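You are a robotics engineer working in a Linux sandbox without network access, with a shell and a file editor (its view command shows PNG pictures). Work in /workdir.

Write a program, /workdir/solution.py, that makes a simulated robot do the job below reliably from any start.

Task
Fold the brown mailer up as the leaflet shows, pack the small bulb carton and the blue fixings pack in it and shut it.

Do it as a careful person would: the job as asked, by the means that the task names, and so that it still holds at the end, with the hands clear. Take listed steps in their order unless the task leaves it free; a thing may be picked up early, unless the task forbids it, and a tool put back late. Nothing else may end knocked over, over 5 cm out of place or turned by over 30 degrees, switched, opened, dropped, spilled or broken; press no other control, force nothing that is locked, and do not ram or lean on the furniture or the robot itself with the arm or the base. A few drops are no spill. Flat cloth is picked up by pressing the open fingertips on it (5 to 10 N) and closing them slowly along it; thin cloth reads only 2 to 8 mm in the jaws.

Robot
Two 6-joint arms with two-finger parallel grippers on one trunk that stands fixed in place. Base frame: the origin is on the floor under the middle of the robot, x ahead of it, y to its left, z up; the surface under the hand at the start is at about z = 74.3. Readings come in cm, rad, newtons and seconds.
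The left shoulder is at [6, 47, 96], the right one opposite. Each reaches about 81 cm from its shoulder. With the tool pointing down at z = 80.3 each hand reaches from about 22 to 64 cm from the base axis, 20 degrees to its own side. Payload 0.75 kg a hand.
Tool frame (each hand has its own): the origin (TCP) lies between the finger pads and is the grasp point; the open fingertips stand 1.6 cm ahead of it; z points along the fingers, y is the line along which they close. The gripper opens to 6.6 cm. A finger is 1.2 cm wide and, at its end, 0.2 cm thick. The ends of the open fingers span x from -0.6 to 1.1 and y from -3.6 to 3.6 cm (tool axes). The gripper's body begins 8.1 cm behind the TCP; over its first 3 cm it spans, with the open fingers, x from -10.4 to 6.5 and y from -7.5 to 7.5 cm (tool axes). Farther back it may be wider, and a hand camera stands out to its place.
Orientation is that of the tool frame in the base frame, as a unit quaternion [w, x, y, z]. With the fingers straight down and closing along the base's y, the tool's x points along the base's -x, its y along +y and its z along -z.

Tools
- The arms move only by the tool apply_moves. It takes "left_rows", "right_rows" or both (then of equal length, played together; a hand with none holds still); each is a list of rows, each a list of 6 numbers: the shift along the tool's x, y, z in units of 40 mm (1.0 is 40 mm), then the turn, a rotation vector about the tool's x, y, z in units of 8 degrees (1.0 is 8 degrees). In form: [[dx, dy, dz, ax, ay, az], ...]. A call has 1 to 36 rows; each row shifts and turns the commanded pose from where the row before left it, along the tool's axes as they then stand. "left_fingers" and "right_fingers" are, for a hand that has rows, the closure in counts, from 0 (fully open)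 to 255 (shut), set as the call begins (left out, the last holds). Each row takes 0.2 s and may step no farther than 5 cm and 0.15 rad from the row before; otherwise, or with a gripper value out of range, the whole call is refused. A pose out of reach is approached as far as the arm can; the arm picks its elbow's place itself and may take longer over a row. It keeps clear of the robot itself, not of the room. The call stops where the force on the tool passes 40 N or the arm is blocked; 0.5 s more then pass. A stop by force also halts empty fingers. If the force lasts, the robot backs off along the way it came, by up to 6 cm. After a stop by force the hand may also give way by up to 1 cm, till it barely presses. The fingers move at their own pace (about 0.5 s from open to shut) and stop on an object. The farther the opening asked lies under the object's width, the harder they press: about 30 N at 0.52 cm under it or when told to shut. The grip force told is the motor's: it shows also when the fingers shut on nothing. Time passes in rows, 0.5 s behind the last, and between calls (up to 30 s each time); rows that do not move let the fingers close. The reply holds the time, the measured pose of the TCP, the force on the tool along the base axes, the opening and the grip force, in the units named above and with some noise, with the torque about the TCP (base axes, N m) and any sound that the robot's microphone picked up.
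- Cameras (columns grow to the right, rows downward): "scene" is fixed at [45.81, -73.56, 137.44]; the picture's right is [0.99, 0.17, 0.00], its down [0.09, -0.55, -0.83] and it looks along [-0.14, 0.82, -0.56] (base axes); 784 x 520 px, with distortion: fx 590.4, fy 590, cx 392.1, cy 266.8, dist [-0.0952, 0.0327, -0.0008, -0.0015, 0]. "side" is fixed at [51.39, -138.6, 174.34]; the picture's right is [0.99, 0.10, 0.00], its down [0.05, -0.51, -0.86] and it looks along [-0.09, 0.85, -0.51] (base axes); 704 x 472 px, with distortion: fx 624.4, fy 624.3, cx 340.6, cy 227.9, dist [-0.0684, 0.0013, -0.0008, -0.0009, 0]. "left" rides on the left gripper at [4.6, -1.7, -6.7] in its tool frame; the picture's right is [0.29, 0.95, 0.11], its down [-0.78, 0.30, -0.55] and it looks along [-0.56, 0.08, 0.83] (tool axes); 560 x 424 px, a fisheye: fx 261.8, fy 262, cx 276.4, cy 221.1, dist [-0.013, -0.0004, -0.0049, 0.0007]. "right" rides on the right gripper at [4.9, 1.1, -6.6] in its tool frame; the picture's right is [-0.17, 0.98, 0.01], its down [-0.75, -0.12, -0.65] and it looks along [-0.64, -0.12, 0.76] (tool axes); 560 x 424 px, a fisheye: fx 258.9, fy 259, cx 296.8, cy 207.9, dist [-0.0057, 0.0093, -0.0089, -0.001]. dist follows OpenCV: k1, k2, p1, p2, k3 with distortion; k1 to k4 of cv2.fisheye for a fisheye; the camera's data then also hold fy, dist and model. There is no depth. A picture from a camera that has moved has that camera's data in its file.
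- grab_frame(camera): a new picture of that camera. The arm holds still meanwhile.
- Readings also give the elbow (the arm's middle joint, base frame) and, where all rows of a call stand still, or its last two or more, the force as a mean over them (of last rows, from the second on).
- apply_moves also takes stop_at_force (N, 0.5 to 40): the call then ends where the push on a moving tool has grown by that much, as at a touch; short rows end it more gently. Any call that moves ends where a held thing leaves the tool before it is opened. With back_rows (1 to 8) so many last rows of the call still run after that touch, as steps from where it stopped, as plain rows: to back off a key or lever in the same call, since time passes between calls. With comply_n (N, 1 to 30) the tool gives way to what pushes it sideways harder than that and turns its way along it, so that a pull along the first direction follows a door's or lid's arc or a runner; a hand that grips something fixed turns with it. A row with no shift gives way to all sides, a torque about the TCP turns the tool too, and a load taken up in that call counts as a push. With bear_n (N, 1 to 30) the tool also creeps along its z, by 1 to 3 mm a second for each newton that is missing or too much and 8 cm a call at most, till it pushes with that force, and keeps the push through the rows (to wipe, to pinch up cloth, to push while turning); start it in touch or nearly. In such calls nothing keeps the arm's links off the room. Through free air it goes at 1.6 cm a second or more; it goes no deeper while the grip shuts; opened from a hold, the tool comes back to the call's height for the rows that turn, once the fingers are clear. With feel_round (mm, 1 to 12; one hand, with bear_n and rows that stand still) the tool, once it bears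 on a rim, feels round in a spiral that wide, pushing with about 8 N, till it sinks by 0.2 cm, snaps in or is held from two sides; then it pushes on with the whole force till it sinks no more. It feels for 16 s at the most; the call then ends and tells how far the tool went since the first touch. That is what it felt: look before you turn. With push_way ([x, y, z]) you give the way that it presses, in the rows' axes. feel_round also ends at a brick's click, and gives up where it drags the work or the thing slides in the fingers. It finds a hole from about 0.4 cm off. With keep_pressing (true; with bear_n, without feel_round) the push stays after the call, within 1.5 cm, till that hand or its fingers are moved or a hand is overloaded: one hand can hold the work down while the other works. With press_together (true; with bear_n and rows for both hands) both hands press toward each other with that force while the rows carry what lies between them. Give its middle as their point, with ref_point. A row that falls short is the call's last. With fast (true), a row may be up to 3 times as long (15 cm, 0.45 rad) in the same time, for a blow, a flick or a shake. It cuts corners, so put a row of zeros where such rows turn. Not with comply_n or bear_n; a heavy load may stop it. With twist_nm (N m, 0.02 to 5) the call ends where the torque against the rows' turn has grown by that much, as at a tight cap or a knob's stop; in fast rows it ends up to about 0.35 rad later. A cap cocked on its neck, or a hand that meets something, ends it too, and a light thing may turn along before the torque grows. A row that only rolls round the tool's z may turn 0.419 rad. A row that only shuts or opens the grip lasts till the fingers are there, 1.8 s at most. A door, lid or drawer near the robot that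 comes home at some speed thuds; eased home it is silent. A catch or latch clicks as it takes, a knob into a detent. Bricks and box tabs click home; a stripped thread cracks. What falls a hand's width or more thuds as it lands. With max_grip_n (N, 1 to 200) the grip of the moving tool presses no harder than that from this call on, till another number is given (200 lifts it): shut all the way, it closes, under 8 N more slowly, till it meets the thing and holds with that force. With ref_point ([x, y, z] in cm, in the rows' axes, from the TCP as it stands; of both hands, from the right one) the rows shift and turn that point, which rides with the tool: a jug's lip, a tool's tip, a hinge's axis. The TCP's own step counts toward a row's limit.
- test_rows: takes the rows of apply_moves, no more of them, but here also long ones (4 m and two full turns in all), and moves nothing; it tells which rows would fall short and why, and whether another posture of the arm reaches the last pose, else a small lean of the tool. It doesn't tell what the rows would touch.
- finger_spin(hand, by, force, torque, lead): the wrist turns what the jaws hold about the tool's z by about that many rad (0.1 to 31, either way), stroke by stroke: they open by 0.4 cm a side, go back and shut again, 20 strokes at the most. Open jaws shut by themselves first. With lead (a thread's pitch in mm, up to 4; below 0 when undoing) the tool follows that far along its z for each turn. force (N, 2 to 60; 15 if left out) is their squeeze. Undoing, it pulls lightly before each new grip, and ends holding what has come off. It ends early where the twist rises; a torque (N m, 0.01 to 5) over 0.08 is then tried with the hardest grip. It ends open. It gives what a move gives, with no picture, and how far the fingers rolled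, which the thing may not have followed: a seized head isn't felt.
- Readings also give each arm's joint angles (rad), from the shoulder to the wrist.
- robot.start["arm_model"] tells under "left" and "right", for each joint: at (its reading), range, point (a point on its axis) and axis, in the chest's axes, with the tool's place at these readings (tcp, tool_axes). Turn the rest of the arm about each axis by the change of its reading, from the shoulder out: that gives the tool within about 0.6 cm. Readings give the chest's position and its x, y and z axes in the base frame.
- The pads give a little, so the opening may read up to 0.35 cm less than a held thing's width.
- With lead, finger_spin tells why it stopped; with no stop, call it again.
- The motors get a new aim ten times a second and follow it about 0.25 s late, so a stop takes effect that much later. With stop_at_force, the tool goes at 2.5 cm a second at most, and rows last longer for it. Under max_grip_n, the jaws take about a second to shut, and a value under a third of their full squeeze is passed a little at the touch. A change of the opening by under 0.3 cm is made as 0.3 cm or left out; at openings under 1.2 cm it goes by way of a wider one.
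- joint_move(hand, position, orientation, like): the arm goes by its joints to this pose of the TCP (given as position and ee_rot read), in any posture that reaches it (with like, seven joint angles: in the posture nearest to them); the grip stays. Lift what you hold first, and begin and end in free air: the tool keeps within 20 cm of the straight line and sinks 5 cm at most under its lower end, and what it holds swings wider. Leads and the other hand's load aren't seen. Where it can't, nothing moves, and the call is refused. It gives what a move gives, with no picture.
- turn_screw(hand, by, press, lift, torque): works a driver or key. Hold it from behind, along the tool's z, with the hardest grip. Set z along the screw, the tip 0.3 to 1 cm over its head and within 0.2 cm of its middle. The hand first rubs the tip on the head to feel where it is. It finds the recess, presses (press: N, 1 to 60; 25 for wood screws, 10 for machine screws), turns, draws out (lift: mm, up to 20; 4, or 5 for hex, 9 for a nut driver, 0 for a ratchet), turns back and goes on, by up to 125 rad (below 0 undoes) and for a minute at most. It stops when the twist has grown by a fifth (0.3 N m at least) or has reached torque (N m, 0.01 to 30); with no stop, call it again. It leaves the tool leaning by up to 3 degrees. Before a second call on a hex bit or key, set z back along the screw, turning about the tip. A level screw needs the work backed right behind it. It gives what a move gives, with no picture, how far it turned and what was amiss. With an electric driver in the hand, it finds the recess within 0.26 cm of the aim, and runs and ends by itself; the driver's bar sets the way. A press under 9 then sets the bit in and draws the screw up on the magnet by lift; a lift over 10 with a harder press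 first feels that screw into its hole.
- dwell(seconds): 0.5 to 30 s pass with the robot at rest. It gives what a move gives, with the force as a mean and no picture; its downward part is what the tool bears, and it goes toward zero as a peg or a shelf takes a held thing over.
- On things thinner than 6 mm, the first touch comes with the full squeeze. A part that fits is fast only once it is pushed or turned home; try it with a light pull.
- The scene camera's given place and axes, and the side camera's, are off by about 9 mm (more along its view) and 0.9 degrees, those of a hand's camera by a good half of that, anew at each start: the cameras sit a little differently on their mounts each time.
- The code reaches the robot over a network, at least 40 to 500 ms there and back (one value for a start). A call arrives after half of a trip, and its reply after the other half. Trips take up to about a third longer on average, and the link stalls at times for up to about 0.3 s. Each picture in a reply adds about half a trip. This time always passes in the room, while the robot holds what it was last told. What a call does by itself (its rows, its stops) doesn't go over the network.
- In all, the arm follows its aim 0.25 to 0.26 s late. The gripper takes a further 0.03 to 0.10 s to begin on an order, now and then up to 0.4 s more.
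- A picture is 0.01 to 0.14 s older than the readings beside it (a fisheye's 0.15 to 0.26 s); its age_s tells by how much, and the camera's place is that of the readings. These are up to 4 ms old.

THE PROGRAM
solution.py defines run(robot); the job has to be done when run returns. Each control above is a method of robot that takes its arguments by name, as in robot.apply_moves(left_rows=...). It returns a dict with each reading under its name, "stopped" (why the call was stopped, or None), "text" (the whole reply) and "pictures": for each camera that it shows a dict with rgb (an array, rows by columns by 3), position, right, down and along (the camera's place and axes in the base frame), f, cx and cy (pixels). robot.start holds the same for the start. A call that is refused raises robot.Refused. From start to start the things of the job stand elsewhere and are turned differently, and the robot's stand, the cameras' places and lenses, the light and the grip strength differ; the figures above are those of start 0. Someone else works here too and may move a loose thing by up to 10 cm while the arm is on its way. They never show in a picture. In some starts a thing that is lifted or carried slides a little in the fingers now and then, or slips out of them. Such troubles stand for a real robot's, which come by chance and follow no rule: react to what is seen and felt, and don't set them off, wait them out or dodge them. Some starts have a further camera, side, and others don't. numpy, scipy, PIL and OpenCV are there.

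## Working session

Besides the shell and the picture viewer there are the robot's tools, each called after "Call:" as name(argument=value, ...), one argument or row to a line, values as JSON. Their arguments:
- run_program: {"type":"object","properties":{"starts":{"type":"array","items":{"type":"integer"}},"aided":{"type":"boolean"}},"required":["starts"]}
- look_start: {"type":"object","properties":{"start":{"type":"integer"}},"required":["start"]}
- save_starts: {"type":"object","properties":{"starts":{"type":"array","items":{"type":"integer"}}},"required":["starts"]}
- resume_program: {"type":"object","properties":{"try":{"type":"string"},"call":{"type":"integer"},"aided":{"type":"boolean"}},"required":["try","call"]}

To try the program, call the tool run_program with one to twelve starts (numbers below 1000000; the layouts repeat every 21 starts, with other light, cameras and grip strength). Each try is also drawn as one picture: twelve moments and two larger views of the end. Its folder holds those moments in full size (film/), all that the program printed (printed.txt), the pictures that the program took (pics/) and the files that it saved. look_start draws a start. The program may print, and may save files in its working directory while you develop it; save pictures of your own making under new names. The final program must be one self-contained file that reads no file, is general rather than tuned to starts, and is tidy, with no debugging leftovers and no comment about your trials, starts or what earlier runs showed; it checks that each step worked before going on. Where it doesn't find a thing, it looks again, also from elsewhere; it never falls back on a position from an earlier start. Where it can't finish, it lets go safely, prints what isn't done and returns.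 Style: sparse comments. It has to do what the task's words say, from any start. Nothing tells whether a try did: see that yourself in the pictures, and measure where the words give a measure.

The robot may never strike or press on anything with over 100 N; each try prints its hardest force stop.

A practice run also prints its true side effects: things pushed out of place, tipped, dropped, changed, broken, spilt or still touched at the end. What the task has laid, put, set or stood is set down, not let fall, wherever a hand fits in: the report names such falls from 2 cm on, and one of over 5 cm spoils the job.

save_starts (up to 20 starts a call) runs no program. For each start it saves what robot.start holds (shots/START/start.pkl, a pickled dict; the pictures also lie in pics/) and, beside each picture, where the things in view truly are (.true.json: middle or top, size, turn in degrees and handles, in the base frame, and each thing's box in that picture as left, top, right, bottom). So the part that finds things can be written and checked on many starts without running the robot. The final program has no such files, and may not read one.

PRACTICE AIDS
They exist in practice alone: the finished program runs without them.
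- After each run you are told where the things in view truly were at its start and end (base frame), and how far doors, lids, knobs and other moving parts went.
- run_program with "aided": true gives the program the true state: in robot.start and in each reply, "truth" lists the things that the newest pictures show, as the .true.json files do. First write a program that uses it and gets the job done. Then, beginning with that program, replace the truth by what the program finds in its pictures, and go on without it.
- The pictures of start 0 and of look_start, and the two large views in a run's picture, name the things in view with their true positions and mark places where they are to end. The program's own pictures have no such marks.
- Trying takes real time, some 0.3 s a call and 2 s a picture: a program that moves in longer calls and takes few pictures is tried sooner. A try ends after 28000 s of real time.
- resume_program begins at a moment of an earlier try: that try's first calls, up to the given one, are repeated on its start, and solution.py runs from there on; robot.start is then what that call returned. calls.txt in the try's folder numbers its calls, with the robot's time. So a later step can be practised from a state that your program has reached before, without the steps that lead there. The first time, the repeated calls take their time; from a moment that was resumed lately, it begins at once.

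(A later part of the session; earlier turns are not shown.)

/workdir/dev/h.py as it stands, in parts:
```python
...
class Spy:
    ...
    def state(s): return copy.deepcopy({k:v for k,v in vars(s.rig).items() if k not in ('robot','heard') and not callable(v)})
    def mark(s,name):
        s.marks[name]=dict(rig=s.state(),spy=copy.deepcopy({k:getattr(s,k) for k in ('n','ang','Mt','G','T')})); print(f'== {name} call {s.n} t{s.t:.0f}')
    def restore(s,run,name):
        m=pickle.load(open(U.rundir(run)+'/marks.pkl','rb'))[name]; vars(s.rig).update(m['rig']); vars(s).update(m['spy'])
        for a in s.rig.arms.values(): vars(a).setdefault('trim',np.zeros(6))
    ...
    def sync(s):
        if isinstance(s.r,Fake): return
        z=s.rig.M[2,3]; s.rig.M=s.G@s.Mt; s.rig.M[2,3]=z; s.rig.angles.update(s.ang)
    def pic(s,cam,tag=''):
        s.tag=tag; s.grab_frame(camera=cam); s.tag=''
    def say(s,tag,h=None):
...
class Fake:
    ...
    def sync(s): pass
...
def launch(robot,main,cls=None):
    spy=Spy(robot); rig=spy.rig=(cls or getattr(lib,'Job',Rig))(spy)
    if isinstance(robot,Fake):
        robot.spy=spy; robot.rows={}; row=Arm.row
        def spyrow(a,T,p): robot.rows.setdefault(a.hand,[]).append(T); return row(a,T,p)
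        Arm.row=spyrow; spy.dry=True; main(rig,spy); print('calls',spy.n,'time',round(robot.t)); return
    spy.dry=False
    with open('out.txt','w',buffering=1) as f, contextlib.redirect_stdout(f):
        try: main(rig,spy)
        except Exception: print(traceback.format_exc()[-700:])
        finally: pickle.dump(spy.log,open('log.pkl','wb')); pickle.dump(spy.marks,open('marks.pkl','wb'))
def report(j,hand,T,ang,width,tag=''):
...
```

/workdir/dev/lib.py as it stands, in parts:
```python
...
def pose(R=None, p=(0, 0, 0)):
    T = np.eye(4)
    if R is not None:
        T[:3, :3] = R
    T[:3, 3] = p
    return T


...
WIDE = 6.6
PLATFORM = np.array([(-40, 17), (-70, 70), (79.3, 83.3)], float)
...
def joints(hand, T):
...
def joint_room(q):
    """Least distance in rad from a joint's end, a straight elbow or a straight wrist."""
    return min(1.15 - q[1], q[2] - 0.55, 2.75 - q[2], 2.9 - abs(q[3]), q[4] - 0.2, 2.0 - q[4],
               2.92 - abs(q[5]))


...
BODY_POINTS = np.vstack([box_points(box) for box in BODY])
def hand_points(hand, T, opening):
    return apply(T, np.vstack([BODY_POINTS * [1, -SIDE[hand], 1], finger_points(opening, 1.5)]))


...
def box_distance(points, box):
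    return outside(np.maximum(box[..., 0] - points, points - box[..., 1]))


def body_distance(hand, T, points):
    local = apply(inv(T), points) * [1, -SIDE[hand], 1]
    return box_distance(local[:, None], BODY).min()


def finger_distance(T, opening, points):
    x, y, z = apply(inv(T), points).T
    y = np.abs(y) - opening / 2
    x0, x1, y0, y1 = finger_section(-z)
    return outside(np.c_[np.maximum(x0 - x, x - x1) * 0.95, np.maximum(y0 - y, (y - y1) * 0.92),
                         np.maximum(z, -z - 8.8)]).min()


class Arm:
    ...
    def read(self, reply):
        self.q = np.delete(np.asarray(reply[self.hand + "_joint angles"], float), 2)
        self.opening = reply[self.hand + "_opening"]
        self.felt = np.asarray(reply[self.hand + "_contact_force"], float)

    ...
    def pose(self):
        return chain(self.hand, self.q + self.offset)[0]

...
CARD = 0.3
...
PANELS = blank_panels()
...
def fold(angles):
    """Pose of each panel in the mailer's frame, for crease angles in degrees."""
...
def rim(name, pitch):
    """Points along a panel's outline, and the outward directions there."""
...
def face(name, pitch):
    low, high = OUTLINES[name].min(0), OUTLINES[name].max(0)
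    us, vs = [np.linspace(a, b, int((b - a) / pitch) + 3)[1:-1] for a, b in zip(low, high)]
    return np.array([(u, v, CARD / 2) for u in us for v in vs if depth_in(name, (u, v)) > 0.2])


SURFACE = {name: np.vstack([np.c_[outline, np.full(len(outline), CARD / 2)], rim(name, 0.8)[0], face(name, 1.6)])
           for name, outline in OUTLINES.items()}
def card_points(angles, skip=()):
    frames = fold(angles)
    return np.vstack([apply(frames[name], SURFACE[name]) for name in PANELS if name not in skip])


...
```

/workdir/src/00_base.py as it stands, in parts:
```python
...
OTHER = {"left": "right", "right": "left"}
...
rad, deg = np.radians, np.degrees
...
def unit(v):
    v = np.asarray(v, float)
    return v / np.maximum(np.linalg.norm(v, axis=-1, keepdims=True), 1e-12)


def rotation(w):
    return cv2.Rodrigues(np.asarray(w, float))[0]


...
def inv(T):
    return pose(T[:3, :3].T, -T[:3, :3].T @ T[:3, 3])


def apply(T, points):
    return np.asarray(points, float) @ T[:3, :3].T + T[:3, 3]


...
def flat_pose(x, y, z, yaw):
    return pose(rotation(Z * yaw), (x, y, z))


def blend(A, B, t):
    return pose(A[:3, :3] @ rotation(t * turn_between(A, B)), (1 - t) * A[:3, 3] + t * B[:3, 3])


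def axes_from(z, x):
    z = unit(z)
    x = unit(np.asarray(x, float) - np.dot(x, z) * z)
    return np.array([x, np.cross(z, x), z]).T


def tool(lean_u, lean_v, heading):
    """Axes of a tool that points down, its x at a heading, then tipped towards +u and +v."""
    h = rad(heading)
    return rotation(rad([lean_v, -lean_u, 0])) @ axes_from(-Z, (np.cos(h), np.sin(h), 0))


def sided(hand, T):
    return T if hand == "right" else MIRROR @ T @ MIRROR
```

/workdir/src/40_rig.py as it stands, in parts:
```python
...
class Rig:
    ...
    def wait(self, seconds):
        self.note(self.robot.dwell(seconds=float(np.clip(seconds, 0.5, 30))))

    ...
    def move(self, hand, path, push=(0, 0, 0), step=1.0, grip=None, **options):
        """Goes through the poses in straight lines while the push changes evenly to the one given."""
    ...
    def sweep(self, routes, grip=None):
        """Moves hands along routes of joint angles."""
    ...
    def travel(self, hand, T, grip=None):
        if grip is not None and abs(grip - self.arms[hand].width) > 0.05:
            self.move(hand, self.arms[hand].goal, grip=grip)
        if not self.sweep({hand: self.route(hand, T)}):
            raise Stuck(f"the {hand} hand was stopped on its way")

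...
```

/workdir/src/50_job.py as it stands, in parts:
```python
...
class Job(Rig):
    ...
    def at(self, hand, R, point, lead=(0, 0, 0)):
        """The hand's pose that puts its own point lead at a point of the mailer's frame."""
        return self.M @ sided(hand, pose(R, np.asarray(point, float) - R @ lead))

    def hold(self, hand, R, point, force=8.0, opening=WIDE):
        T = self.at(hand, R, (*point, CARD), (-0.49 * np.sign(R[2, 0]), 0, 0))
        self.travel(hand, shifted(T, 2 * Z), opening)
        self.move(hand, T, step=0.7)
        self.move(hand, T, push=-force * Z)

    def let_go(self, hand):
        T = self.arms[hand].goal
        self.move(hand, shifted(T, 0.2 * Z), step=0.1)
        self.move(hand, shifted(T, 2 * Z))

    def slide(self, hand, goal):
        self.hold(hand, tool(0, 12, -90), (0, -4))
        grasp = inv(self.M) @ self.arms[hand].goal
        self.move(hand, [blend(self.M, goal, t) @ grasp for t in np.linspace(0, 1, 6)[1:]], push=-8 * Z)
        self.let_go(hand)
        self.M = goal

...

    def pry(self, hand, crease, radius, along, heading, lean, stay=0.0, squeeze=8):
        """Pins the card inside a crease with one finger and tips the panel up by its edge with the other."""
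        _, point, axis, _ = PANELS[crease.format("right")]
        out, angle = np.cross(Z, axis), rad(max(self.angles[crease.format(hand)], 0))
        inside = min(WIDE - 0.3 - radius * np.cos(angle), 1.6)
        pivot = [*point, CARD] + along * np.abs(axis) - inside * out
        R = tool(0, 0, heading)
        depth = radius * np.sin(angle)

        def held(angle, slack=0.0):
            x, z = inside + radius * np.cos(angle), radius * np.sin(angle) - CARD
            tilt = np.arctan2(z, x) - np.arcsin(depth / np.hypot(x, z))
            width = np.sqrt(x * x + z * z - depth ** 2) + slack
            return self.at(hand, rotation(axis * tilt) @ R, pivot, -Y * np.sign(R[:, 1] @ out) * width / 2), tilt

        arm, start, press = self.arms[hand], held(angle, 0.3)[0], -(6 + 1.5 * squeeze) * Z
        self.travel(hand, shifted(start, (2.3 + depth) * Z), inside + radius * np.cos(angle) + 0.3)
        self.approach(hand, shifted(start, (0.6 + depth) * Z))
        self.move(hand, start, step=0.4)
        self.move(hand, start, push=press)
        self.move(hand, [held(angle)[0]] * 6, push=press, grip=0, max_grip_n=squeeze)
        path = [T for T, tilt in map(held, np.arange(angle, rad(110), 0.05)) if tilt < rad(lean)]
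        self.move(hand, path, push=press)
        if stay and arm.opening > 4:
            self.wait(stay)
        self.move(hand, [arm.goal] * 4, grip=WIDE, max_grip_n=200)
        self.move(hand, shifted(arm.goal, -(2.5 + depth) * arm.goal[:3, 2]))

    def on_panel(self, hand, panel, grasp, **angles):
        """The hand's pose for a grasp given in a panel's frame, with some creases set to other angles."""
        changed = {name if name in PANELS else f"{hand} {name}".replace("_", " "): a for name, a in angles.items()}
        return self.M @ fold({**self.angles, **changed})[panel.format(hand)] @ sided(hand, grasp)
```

```bash
cd /workdir && dev/o -n 4 -w 400 -z 22 -s=0,1,4,5,10,11,12,14
```

```text
== runs/029_start6
65 slid dM 1.6,-0.6,0.1,-2.1 li=7 ri=7
77 pry dM 0.0,0.1,0.1,-0.0 lbe=16
82 hold
== hold call 82 t153
84 4 l 7.2,11.6,1.4 lag -5,0,-3 F -5,3,3 g3.49
85 8 l 7.3,11.1,2.1 lag -4,2,-4 F 1,1,-5 g3.53 lbe=23
86 12 l 7.3,9.8,2.6 lag -4,2,-5 F 1,2,-6 g3.53 lbe=40
87 in l 8.0,9.2,2.3 lag -4,1,-3 F -10,5,2 g3.53 lbe=42
88 in l 8.0,9.9,1.4 lag -4,1,-3 F -1,1,3 g1.33
89 shut l 8.0,9.9,1.3 lag -4,-1,-1 F 6,-2,6 g0.22 lbe=49
92 free
== clamp call 92 t167
95 15 48 l 7.5,10.1,2.0 lag -5,0,-1 F 9,-4,-3 g0.22 dM 0.1,0.0,0.3,1.1 tilt1 B=12 lbe=48
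98 30 42 l 7.0,10.2,2.5 lag -4,0,-1 F 7,-3,-3 g0.22 dM 0.1,0.0,0.3,1.4 tilt1 B=26 lbe=42
101 50 30 l 6.1,10.3,2.8 lag -6,-1,-2 F 6,-3,-3 g0.22 dM -0.3,0.0,0.3,0.9 tilt1 B=45 lbe=29
104 70 15 l 5.5,10.5,3.2 lag -5,-1,1 F 3,-1,-1 g0.22 dM -0.6,0.0,0.6,0.2 tilt3 B=64 lbe=15
107 90 0 l 5.0,10.5,3.4 lag -4,-2,3 F 2,-2,2 g0.22 dM -0.7,0.0,0.6,-0.0 tilt4 B=84 lbe=0
110 102 0 l 4.4,10.7,2.8 lag -4,1,-3 F 6,-2,-5 g0.22 dM -0.3,0.2,0.2,1.2 tilt1 B=98
111 held dM -0.3,0.2,0.1,1.2 tilt1
== held call 111 t186
112 back dM -0.4,-0.1,0.3,0.4 tilt2 B=68 lbe=4
118 rest dM -0.4,0.0,0.1,0.4 B=52 lbe=10
== rest call 118 t192
8
```

View /workdir/tmp/a.png

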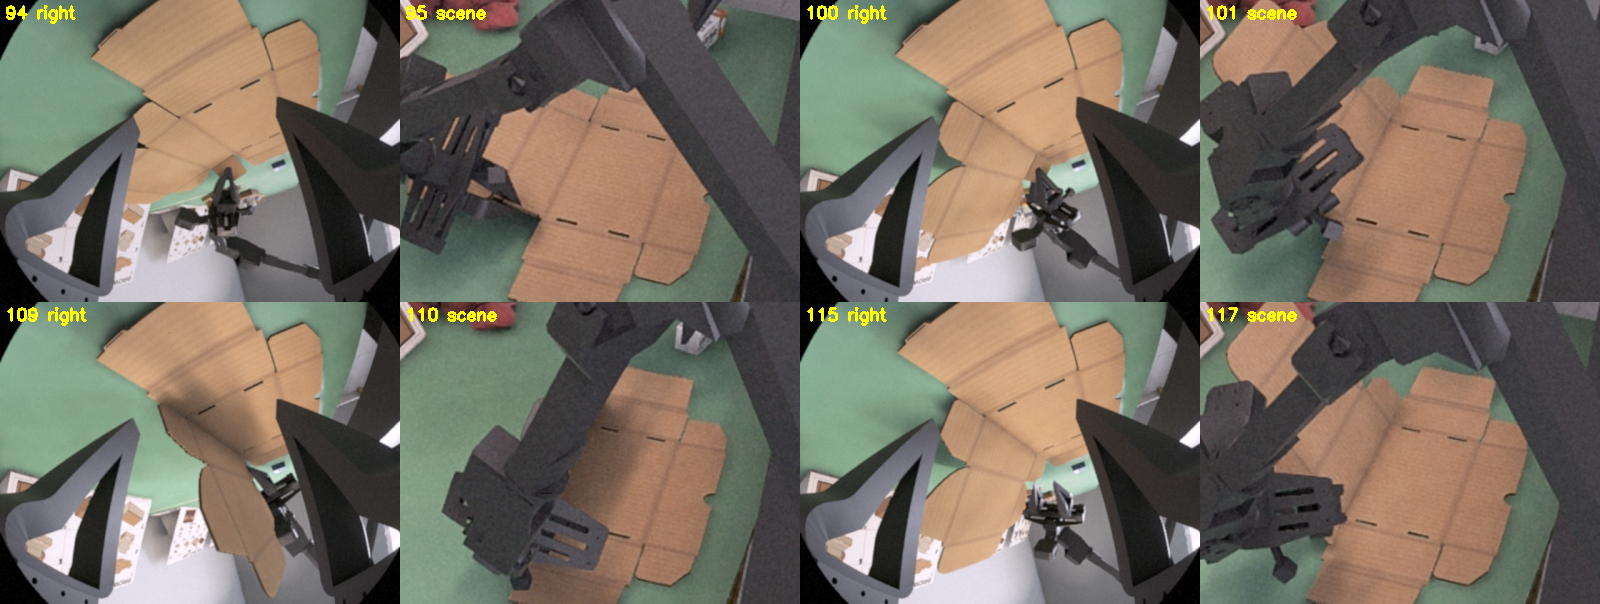

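```bash
cd /workdir && python3 - <<'E'
p='/workdir/src/50_job.py'; t=open(p).read()
a=t.index("    def slide("); b=t.index("    def pry("); c=t.index("    def on_panel(")
t=t[:a]+'''    def park(self, hand):
        self.travel(hand, self.at(hand, tool(0, 30, -110), (0, -20, 9)))

    def slide(self, hand, goal):
        arm = self.arms[hand]
        self.hold(hand, tool(0, 12, -90), (-3.8, -4))
        grasp, held = inv(self.M) @ arm.goal, inv(arm.pose) @ self.M
        push = 3 * unit((goal @ grasp - arm.goal)[:3, 3]) - 8 * Z
        self.move(hand, [blend(self.M, goal, t) @ grasp for t in (0.2, 0.4, 0.6, 0.8, 1, 1)], push=push)
        self.M = levelled(arm.pose @ held, self.M[2, 3])
        self.let_go(hand)

    def frame(self, hand, panel, **angles):
        """A panel's pose, as if on the right side, with some creases set to other angles."""
        def full(name):
            return name if name in PANELS else f"{hand} {name}".replace("_", " ")

        return sided(hand, fold({**self.angles, **{full(name): a for name, a in angles.items()}})[full(panel)])

'''+t[b:c]+'''    def scoop(self, hand, panel, radius, along, heading, angles, opening=3.5):
        """Poses that bring a leaning finger under a pried edge and fold the panel with it."""
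        _, point, axis, _ = PANELS[panel if panel in PANELS else "right " + panel]
        out, R = np.cross(Z, axis), rotation(axis * rad(-40)) @ tool(0, 0, heading)
        lead = Y * np.sign(R[:, 1] @ out) * opening / 2
        path = []
        for angle in angles:
            T = self.frame(hand, panel, **{panel: angle})
            edge = apply(T, [*point, 0] + radius * out + along * np.abs(axis))
            tip = edge + R[:, 2] * min(1.3, (edge[2] - 0.1) / 0.77) if angle < 50 else edge - 1.3 * T[:3, :3] @ out
            path += [self.at(hand, R, tip + shift, lead) for shift in ([0] if path else [out + 2 * Z, out, 0])]
        return path

    def raise_back(self, hand):
        other = OTHER[hand]

        def fork(wall, ear, radius, past, slant, aside=0.0):
            T = self.frame(hand, "back ear", back=wall, back_ear=ear)
            R = T[:3, :3] @ axes_from(rotation(Z * rad(slant)) @ Y, -X)
            return self.at(hand, R, apply(T, (5.4 + radius, -8.99 - past, CARD / 2 + aside)))

        self.pry(hand, "{} back ear", 4.76, 7.7, 180, 27, 3)
        self.observe("pried", **{hand + " back ear": 12})
        self.hold(other, tool(0, 40, -90), (-4, -13.2), 10)
        self.observe("held")
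        path = self.scoop(hand, "back ear", 4.76, 7.7, 180, np.linspace(self.angles[hand + " back ear"], 50, 8))
        self.travel(hand, path[0], 3.5)
        self.move(hand, [*path, fork(0, 50, 3, 2, 30, 1.4)], step=0.6)
        self.move(hand, fork(0, 50, 3, 1.8, 30, 0.4), step=0.4, grip=1.3)
        self.move(hand, [fork(0, 50, 3, 1.8, 30)] * 4, grip=0)
        self.let_go(other)
        self.park(other)
        self.move(hand, [fork(wall, np.interp(wall, (15, 70, 90), (50, 10, -3)), 3, 1.8, 30) for wall in range(10, 101, 10)])
        self.wait(4)
        self.move(hand, [fork(wall, 0, 3.3, 1.8, 30) for wall in range(90, 50, -8)])
        self.move(hand, [fork(56, 0, 3.3, 1.8, 30)] * 3, grip=2.2)
        self.push_back(hand)

    def push_back(self, hand):
        other = OTHER[hand]
        self.observe("half", back=50, **{hand + " back ear": 8})
        self.hold(other, tool(0, 40, -90), (-4, -13.2), 18)

        def behind(wall, opening, v=-7.7, gap=0.0):
            R = rotation(-Y * rad(min(wall, 45 + wall / 3))) @ axes_from(rotation(Z * rad(np.interp(wall, (90, 150), (28, 42)))) @ Y, -X)
            return self.at(hand, R, apply(self.frame(hand, "back", back=wall), (10, v, -gap)), (0.3, -opening / 2, 0))

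        wall = self.angles["back"]
        self.move(hand, [behind(wall, 2.2, -11, 0.6), behind(wall, 2.2, gap=0.6)], step=0.6)
        self.move(hand, [behind(wall, 2.2, gap=0.6), behind(wall, 5.5, gap=0.6)], step=0.6, grip=WIDE)
        for angle in (70, 90, 110, 130, 145, 158):
            path = [behind(a, WIDE) for a in np.linspace(wall, angle, 5)[1:]]
            self.move(hand, path, push=self.M[:3, :3] @ self.frame(hand, "back", back=angle)[:3, 2] * min(3, (angle - 50) / 20))
            self.dbg(hand, back=angle)
            wall = angle
        self.wait(10)
        self.dbg(hand, back=angle)
        self.move(hand, [behind(a, WIDE) for a in np.linspace(wall, 75, 12)[1:]] + [behind(75, WIDE, -16)])
        self.let_go(other)
        self.observe("up", back=90)

    def raise_front(self, hand):
        other = OTHER[hand]
        self.pry(hand, "front", 5.7, -6, -90, 25, 4, 10)
        self.observe("pried", front=11)
        self.hold(other, tool(0, 40, -90), (2.2, -13.2), 15, 4)
        self.observe("held")
        path = self.scoop(hand, "front", 5.75, 3.5, -90, np.linspace(self.angles["front"], 158, 25))
        self.travel(hand, path[0], 3.5)
        for k in range(3, len(path), 4):
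            self.move(hand, path[k * (k > 3):k + 4], step=0.7)
            self.dbg(hand, front=self.angles["front"] + (k + 1) * 6.1)
        self.wait(10)
        self.move(hand, path[:10:-2])
        self.let_go(other)
        self.observe("up", front=90)
'''
open(p,'w').write(t)
p='/workdir/src/00_base.py'; t=open(p).read()
t=t.replace("def blend(","def levelled(T, z):\n    return flat_pose(T[0, 3], T[1, 3], z, np.arctan2(T[1, 0], T[0, 0]))\n\n\ndef blend(")
open(p,'w').write(t)
p='/workdir/src/40_rig.py'; t=open(p).read()
t=t.replace("        if not self.sweep({hand: self.route","        self.arms[hand].trim = np.zeros(6)\n        if not self.sweep({hand: self.route")
open(p,'w').write(t)
p='/workdir/dev/h.py'; t=open(p).read()
t=t.replace("    if isinstance(robot,Fake):\n        robot.spy","""    def observe(tag,**expect):
        rig.angles.update(expect); spy.pic('left',tag); spy.pic('right',tag); rig.wait(.5); spy.say(tag); spy.sync(); spy.mark(tag+str(spy.n),True)
    def dbg(hand,**ang):
        a=rig.arms[hand]; ang={(n if n in PANELS else hand+' '+n.replace('_',' ')):v for n,v in ang.items()}; tag=' '.join(f'{v:.0f}' for v in ang.values())
        if spy.dry: report(rig,hand,a.goal,{**rig.angles,**ang},a.width,tag)
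        else: spy.pic(spy.cam or hand,'d'+tag); spy.say('d'+tag,hand)
    spy.cam='scene'; rig.dbg=dbg
    if not hasattr(rig,'observe'): rig.observe=observe
    if isinstance(robot,Fake):
        robot.spy""").replace("def mark(s,name):","def mark(s,name,quiet=False):").replace("; print(f'== {name} call {s.n} t{s.t:.0f}')","\n        if not quiet: print(f'== {name} call {s.n} t{s.t:.0f}')")
open(p,'w').write(t)
E
dev/mk 6 <<'E'
def main(j,s):
    s.restore(29,'held'); h,o='left','right'
    j.arms[h].trim*=0; j.angles[h+' back ear']=0
    def fork(wall):
        T = j.frame(h, "back ear", back=wall)
        return j.at(h, T[:3, :3] @ axes_from(rotation(Z * rad(36)) @ Y, -X), apply(T, (8.5, -8.99 - 1.7, CARD / 2)))
    j.move(h,[fork(w) for w in range(90,50,-8)]); j.move(h,[fork(56)]*3,grip=2.2)
    j.push_back(h)
    j.park(h); j.slide(o,flat_pose(42,0,j.M[2,3],0)); j.observe('slid')
    j.raise_front(o)
E
```

```text
70 q345 1.5 1.09 -2.0 room 0.41 hands 19.2 plat 16.8 tab 3.6/4.2 xmax 50 body lw 0.8 fing B -0.0 L 0.1 lw 0.1 lbe 0.1
90 q345 1.5 1.03 -2.2 room 0.47 hands 19.2 plat 14.4 tab 3.7/4.5 xmax 47 body lw 0.7 fing B -0.0 lbe 0.2 L 0.4 lw 0.5
110 q345 1.6 0.90 -2.4 room 0.53 hands 19.5 plat 12.2 tab 4.0/4.3 xmax 45 body lw 0.1 fing B -0.1 lbe 0.3 L 0.6 lw 0.7
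130 q345 1.7 0.77 -2.5 room 0.42 hands 19.4 plat 10.2 tab 3.8/3.6 xmax 42 body lw 0.5 fing B -0.1 lbe 0.4 lw 0.6
145 q345 1.8 0.67 -2.6 room 0.28 hands 18.5 plat 8.7 tab 3.1/2.4 xmax 41 body lw 1.2 fing lw -0.7 B -0.1 lbe 0.5
158 q345 2.0 0.64 -2.8 room 0.08 hands 18.0 plat 7.5 tab 1.9/1.0 xmax 40 body li 1.6 fing lw -1.0 B -0.1 lbe 0.5 L 0.5 F 0.7 b 0.7
158 q345 2.0 0.64 -2.8 room 0.08 hands 18.0 plat 7.5 tab 1.9/1.0 xmax 40 body li 1.6 fing lw -1.0 B -0.1 lbe 0.5 L 0.5 F 0.7 b 0.7
35 q345 -0.8 0.99 0.2 room 0.24 hands 7.9 plat 3.5 tab 5.4/2.2 xmax 36 body F 6.5 fing F 0.1
60 q345 -0.8 1.00 0.1 room 0.26 hands 6.9 plat 5.1 tab 7.0/3.8 xmax 37 body F 6.5 fing F -0.0
84 q345 -0.8 1.00 0.1 room 0.25 hands 5.8 plat 6.9 tab 7.6/4.4 xmax 39 body F 6.8 fing F -0.0
109 q345 -0.8 0.99 0.1 room 0.22 hands 4.5 plat 8.7 tab 7.5/4.3 xmax 41 body F 7.2 fing F -0.0
133 q345 -0.8 0.98 0.0 room 0.18 hands 3.2 plat 10.4 tab 6.5/3.4 xmax 42 body L 6.4 fing F -0.0
157 q345 -0.8 0.96 0.0 room 0.14 hands 1.9 plat 11.5 tab 5.0/1.8 xmax 44 body L 5.3 fing F -0.1
calls 177 time 107
```

```bash
cd /workdir && sed -i 's/(90, 150), (28, 42)/(110, 158), (27, 40)/' src/50_job.py && dev/dry 6 | sed -n 3,6p
```

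```text
110 q345 1.7 0.99 -2.5 room 0.45 hands 19.6 plat 12.1 tab 3.1/4.3 xmax 45 body lw 0.9 fing B -0.1 lbe 0.2 L 0.6 lw 0.7
130 q345 1.8 0.86 -2.6 room 0.31 hands 19.5 plat 10.2 tab 3.0/3.6 xmax 42 body lw 0.7 fing B -0.1 lbe 0.3
145 q345 1.9 0.76 -2.7 room 0.18 hands 19.2 plat 8.7 tab 2.4/2.4 xmax 41 body lw 1.3 fing lw -0.7 B -0.1 lbe 0.4
158 q345 2.0 0.68 -2.9 room 0.04 hands 18.6 plat 7.5 tab 1.6/1.0 xmax 40 body li 1.3 fing lw -1.0 B -0.1 lbe 0.4 L 0.6 F 0.6 b 0.7
```

Call:
resume_program(
  try="029_start6",
  call=111,
  aided=true,
)

```text
start 6: the program ran to its end; ended at 308 s after 83 calls; force stops 0; side effects: none; picture: runs/030_start6/film.png
truly, at the start (base frame, cm): brown mailer middle [36.0, 5.0, 74.0], turned -97.0 degrees; small bulb carton middle [30.2, -29.1, 75.6], turned -107.0 degrees; brown mailer inside top [36.4, 5.0, 74.2], turned -97.0 degrees; blue fixings pack middle [34.4, 39.0, 74.8], turned -94.0 degrees; brown mailer left wall top middle [37.8, 20.4, 74.0], turned to 0.0 degrees (shut 90.0, open 0.0); brown mailer left inner wall middle [38.2, 23.6, 74.0], turned to 0.0 degrees (shut 90.0, open 0.0); brown mailer left outer wall middle [37.4, 17.2, 74.0], turned to -0.0 degrees (shut 90.0, open 0.0); brown mailer left front ear middle [29.2, 17.3, 74.0], turned to -0.0 degrees (shut 90.0, open 0.0); brown mailer left back ear middle [45.4, 15.4, 74.0], turned to 0.0 degrees (shut 90.0, open 0.0); brown mailer front wall middle [27.8, 6.0, 74.0], turned to 0.0 degrees (shut 90.0, open 0.0); brown mailer back wall middle [44.3, 4.1, 74.0], turned to -0.0 degrees (shut 90.0, open 0.0); brown mailer left lid wing middle [53.6, 13.4, 74.0], turned to 0.0 degrees (shut 90.0, open 0.0); brown mailer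 right front ear middle [26.6, -5.3, 74.0], turned to -0.0 degrees (shut 90.0, open 0.0); brown mailer right outer wall middle [34.6, -7.1, 74.0], turned to -0.0 degrees (shut 90.0, open 0.0); brown mailer right wall top middle [34.2, -10.3, 74.0], turned to 0.0 degrees (shut 90.0, open 0.0); brown mailer right inner wall middle [33.9, -13.5, 74.0], turned to 0.0 degrees (shut 90.0, open 0.0)
truly, at the end (base frame, cm): brown mailer middle [41.1, 1.1, 74.1], turned -86.0 degrees; small bulb carton middle [30.2, -29.1, 75.6], turned -107.0 degrees; brown mailer inside top [41.5, 1.1, 74.2], turned -86.0 degrees; blue fixings pack middle [34.4, 39.0, 74.8], turned -94.0 degrees; brown mailer left back ear middle [46.2, 12.9, 76.8], turned to 3.5 degrees (shut 90.0, open 0.0); brown mailer left outer wall middle [40.1, 13.3, 74.0], turned to -0.0 degrees (shut 90.0, open 0.0); brown mailer left wall top middle [39.9, 16.6, 74.1], turned to 0.9 degrees (shut 90.0, open 0.0); brown mailer front wall middle [35.2, 0.7, 76.9], turned to 81.3 degrees (shut 90.0, open 0.0); brown mailer left inner wall middle [39.7, 19.7, 74.4], turned to 6.6 degrees (shut 90.0, open 0.0); brown mailer left front ear middle [34.4, 12.0, 76.8], turned to -1.1 degrees (shut 90.0, open 0.0); brown mailer left lid wing middle [48.6, 12.0, 84.8], turned to 0.1 degrees (shut 90.0, open 0.0); brown mailer back wall middle [47.2, 1.6, 76.9], turned to 74.8 degrees (shut 90.0, open 0.0); brown mailer right front ear middle [36.1, -10.7, 76.8], turned to -1.1 degrees (shut 90.0, open 0.0); brown mailer lid middle [49.3, 1.7, 84.7], turned to -0.0 degrees (shut 90.0, open 0.0); brown mailer right outer wall middle [42.0, -11.1, 74.0], turned to 0.0 degrees (shut 90.0, open 0.0); brown mailer right back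 ear middle [48.1, -9.8, 76.7], turned to -1.3 degrees (shut 90.0, open 0.0)
truly, parts that move: brown mailer left wall top turns from 90 (shut) to 0 (open) degrees: 0 at the start, 0 to 1.3 on the way, 0.9 at the end; brown mailer left inner wall turns from 90 (shut) to 0 (open) degrees: 0 at the start, 0 to 6.6 on the way, 6.6 at the end; brown mailer left outer wall turns from 90 (shut) to 0 (open) degrees: -0 at the start, -1.3 to 3.1 on the way, -0 at the end; brown mailer left front ear turns from 90 (shut) to 0 (open) degrees: -0 at the start, -3.4 to 1 on the way, -1.1 at the end; brown mailer left back ear turns from 90 (shut) to 0 (open) degrees: 0 at the start, -6.9 to 49 on the way, 3.5 at the end; brown mailer front wall turns from 90 (shut) to 0 (open) degrees: 0 at the start, 0 to 137.2 on the way, 81.3 at the end; brown mailer back wall turns from 90 (shut) to 0 (open) degrees: -0 at the start, -0 to 119.5 on the way, 74.8 at the end; brown mailer left lid wing turns from 90 (shut) to 0 (open) degrees: 0 at the start, 0 to 0.1 on the way, 0.1 at the end
```

```bash
cd /workdir && dev/o -n 4 -w 400 -z 22 -t d1,up
```

```text
== runs/030_start6
116 half dM 0.5,-0.1,0.1,-0.1 B=50 lbe=10 li=7 ri=7
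123 d70 l 4.2,7.4,5.7 lag 0,-1,-1 F 7,-2,-6 g6.59 dM 0.0,0.0,0.1,0.0 B=68
125 d90 l 2.5,7.5,5.7 lag 1,-1,-2 F 8,-3,-5 g6.59 B=87
127 d110 l 1.0,7.6,5.3 lag 3,0,0 F 9,-1,-5 g6.59 dM -0.1,0.1,0.1,0.5 B=103
129 d130 l -0.2,7.5,4.3 lag 5,-1,2 F 5,0,1 g6.59 B=120 lbe=5 lo=-1 lt=1
131 d145 l -1.2,7.4,3.3 lag 4,-1,3 F 7,-2,0 g6.59 lbe=-0 lo=-0
133 d158 l -1.1,7.3,2.7 lag 10,-3,9 F 6,0,6 g6.59 lbe=-3 rbe=-4
135 d158 l -1.2,7.3,2.6 lag 9,-3,8 F 6,-1,4 g6.59 lbe=-7 rbe=-6
141 up dM -0.3,0.1,0.1,1.1 lbe=4 rbe=-1
151 slid dM -0.8,0.5,0.1,3.3 B=75
166 pried dM 0.2,0.2,0.1,-0.6 F=12
173 held dM 0.0,0.0,0.1,0.0
177 d36 r -8.9,4.0,3.0 lag -9,5,-5 F -1,2,-8 g3.56 dM 0.1,0.1,0.4,0.4 tilt3 F=24 lo=3
179 d60 r -7.9,4.2,4.3 lag -16,6,-7 F -4,-1,-6 g3.60 dM 0.1,0.1,0.4,0.5 tilt3 F=40
181 d85 r -6.5,4.4,5.2 lag -19,8,-5 F -7,-8,0 g3.60 dM 0.1,0.1,0.3,0.7 tilt2 F=59
183 d109 r -3.9,4.4,5.6 lag -12,8,1 F -7,-12,4 g3.56 dM 0.2,0.0,0.1,0.6 tilt1 F=92 lfe=-2 lo=1
185 d134 r -2.9,5.1,4.9 lag -19,15,3 F -7,-8,4 g3.56 F=110
187 d158 r -1.3,5.0,3.8 lag -14,14,7 F -9,-12,8 g3.53 F=137 rfe=-1
194 up F=81
12
```

View /workdir/tmp/a.png

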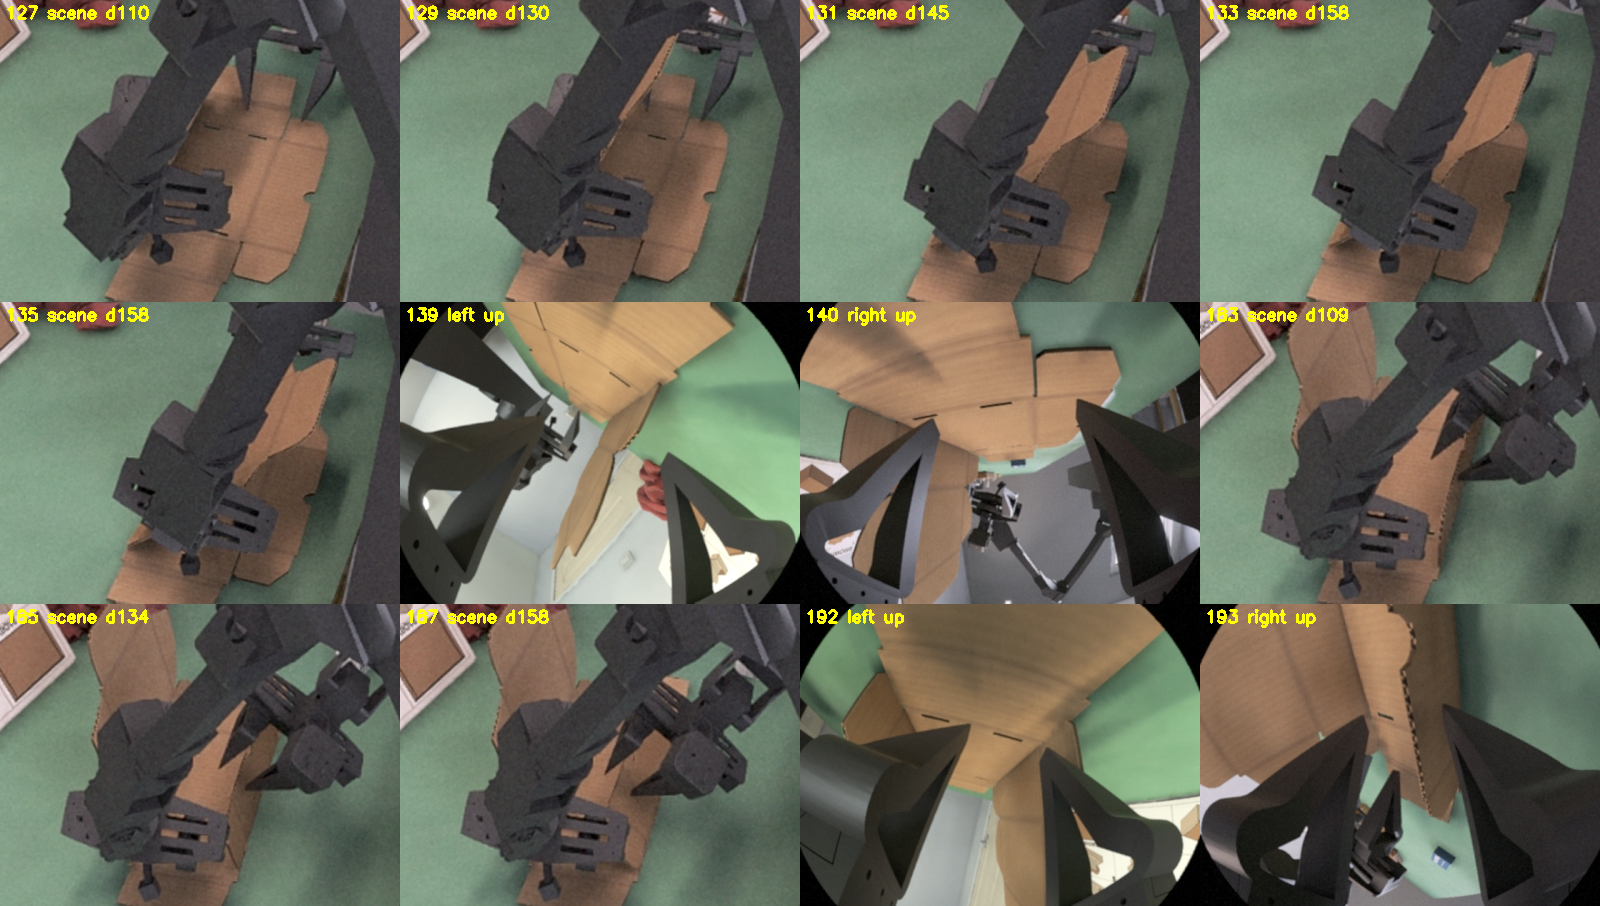

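```bash
cd /workdir/dev && cat > srch.py <<'E'
from h import *
import itertools
DENSE={n:np.vstack([SURFACE[n],face(n,.6),rim(n,.3)[0]]) for n in PANELS}
def score(T,M,ang,w,skip=(),extra=None,det=False,fcap=.5):
    """T in mailer frame, right hand"""
    key=(tuple(sorted(ang.items())),skip)
    if key not in score.c:
        F=fold(ang); score.c[key]=(card_points(ang),np.vstack([apply(F[n],DENSE[n]) for n in PANELS if n not in skip]))
    C,D=score.c[key]; W=M@T; r=joint_room(joints('right',W))
    if r<-.1 and not det: return 8*r
    P=hand_points('right',T,w); D=D[np.linalg.norm(D-T[:3,3],axis=1)<10]
    d=dict(j=8*r,body=body_distance('right',T,C)-.15,tab=P[:len(BODY_POINTS),2].min()-.3,plat=box_distance(apply(M,P),PLATFORM).min(),fing=1.5/fcap*(finger_distance(T,w,D)-.15) if len(D) else 9)
    if extra is not None: d['o']=min(body_distance('right',T,extra),finger_distance(T,w,extra))
    return {k:round(float(v),1) for k,v in d.items()} if det else min(d.values())
score.c={}
def best(keys,M,w,lead=(0,0,0),skip=(),extra=None,n=4,LU=range(-30,61,10),LV=range(-30,71,10),H=range(-180,180,15),**k):
    out=[]
    for att in itertools.product(LU,LV,H):
        R=tool(*att); v=9
        for ang,p in keys[::-1]:
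            v=min(v,score(pose(R,p-R@lead),M,ang,w,skip,extra,**k))
            if v<-.3: break
        out.append((v,att))
    for v,att in sorted(out)[::-1][:n]:
        R=tool(*att); D=[score(pose(R,p-R@lead),M,ang,w,skip,extra,True,**k) for ang,p in keys]; print('  ',att,{a:min(d[a] for d in D) for a in D[0]})
E
cat > /tmp/a.py <<'E'
from srch import *
M=flat_pose(38,0,74,0)
for ear,sg in (('right back ear',1),('right front ear',-1)):
    def key(a): ang={'back':88,'front':88,ear:a}; return ang,apply(fold(ang)[ear],(sg*8.2,-12.6,-.2))
    for A in ((0,45,90,120,145),(0,45),(90,120,145)):
        print(ear,A); best([key(a) for a in A],M,0,skip=(ear,),n=3)
E
PYTHONPATH=. python3 /tmp/a.py
```

```text
Traceback (most recent call last):
  File "/tmp/a.py", line 1, in <module>
    from srch import *
  File "/workdir/dev/srch.py", line 1, in <module>
    from h import *
  File "/workdir/dev/h.py", line 4, in <module>
    import util as U
  File "/workdir/dev/util.py", line 3, in <module>
    from base import *
  File "/workdir/dev/base.py", line 2, in <module>
    import cv2
ModuleNotFoundError: No module named 'cv2'
```

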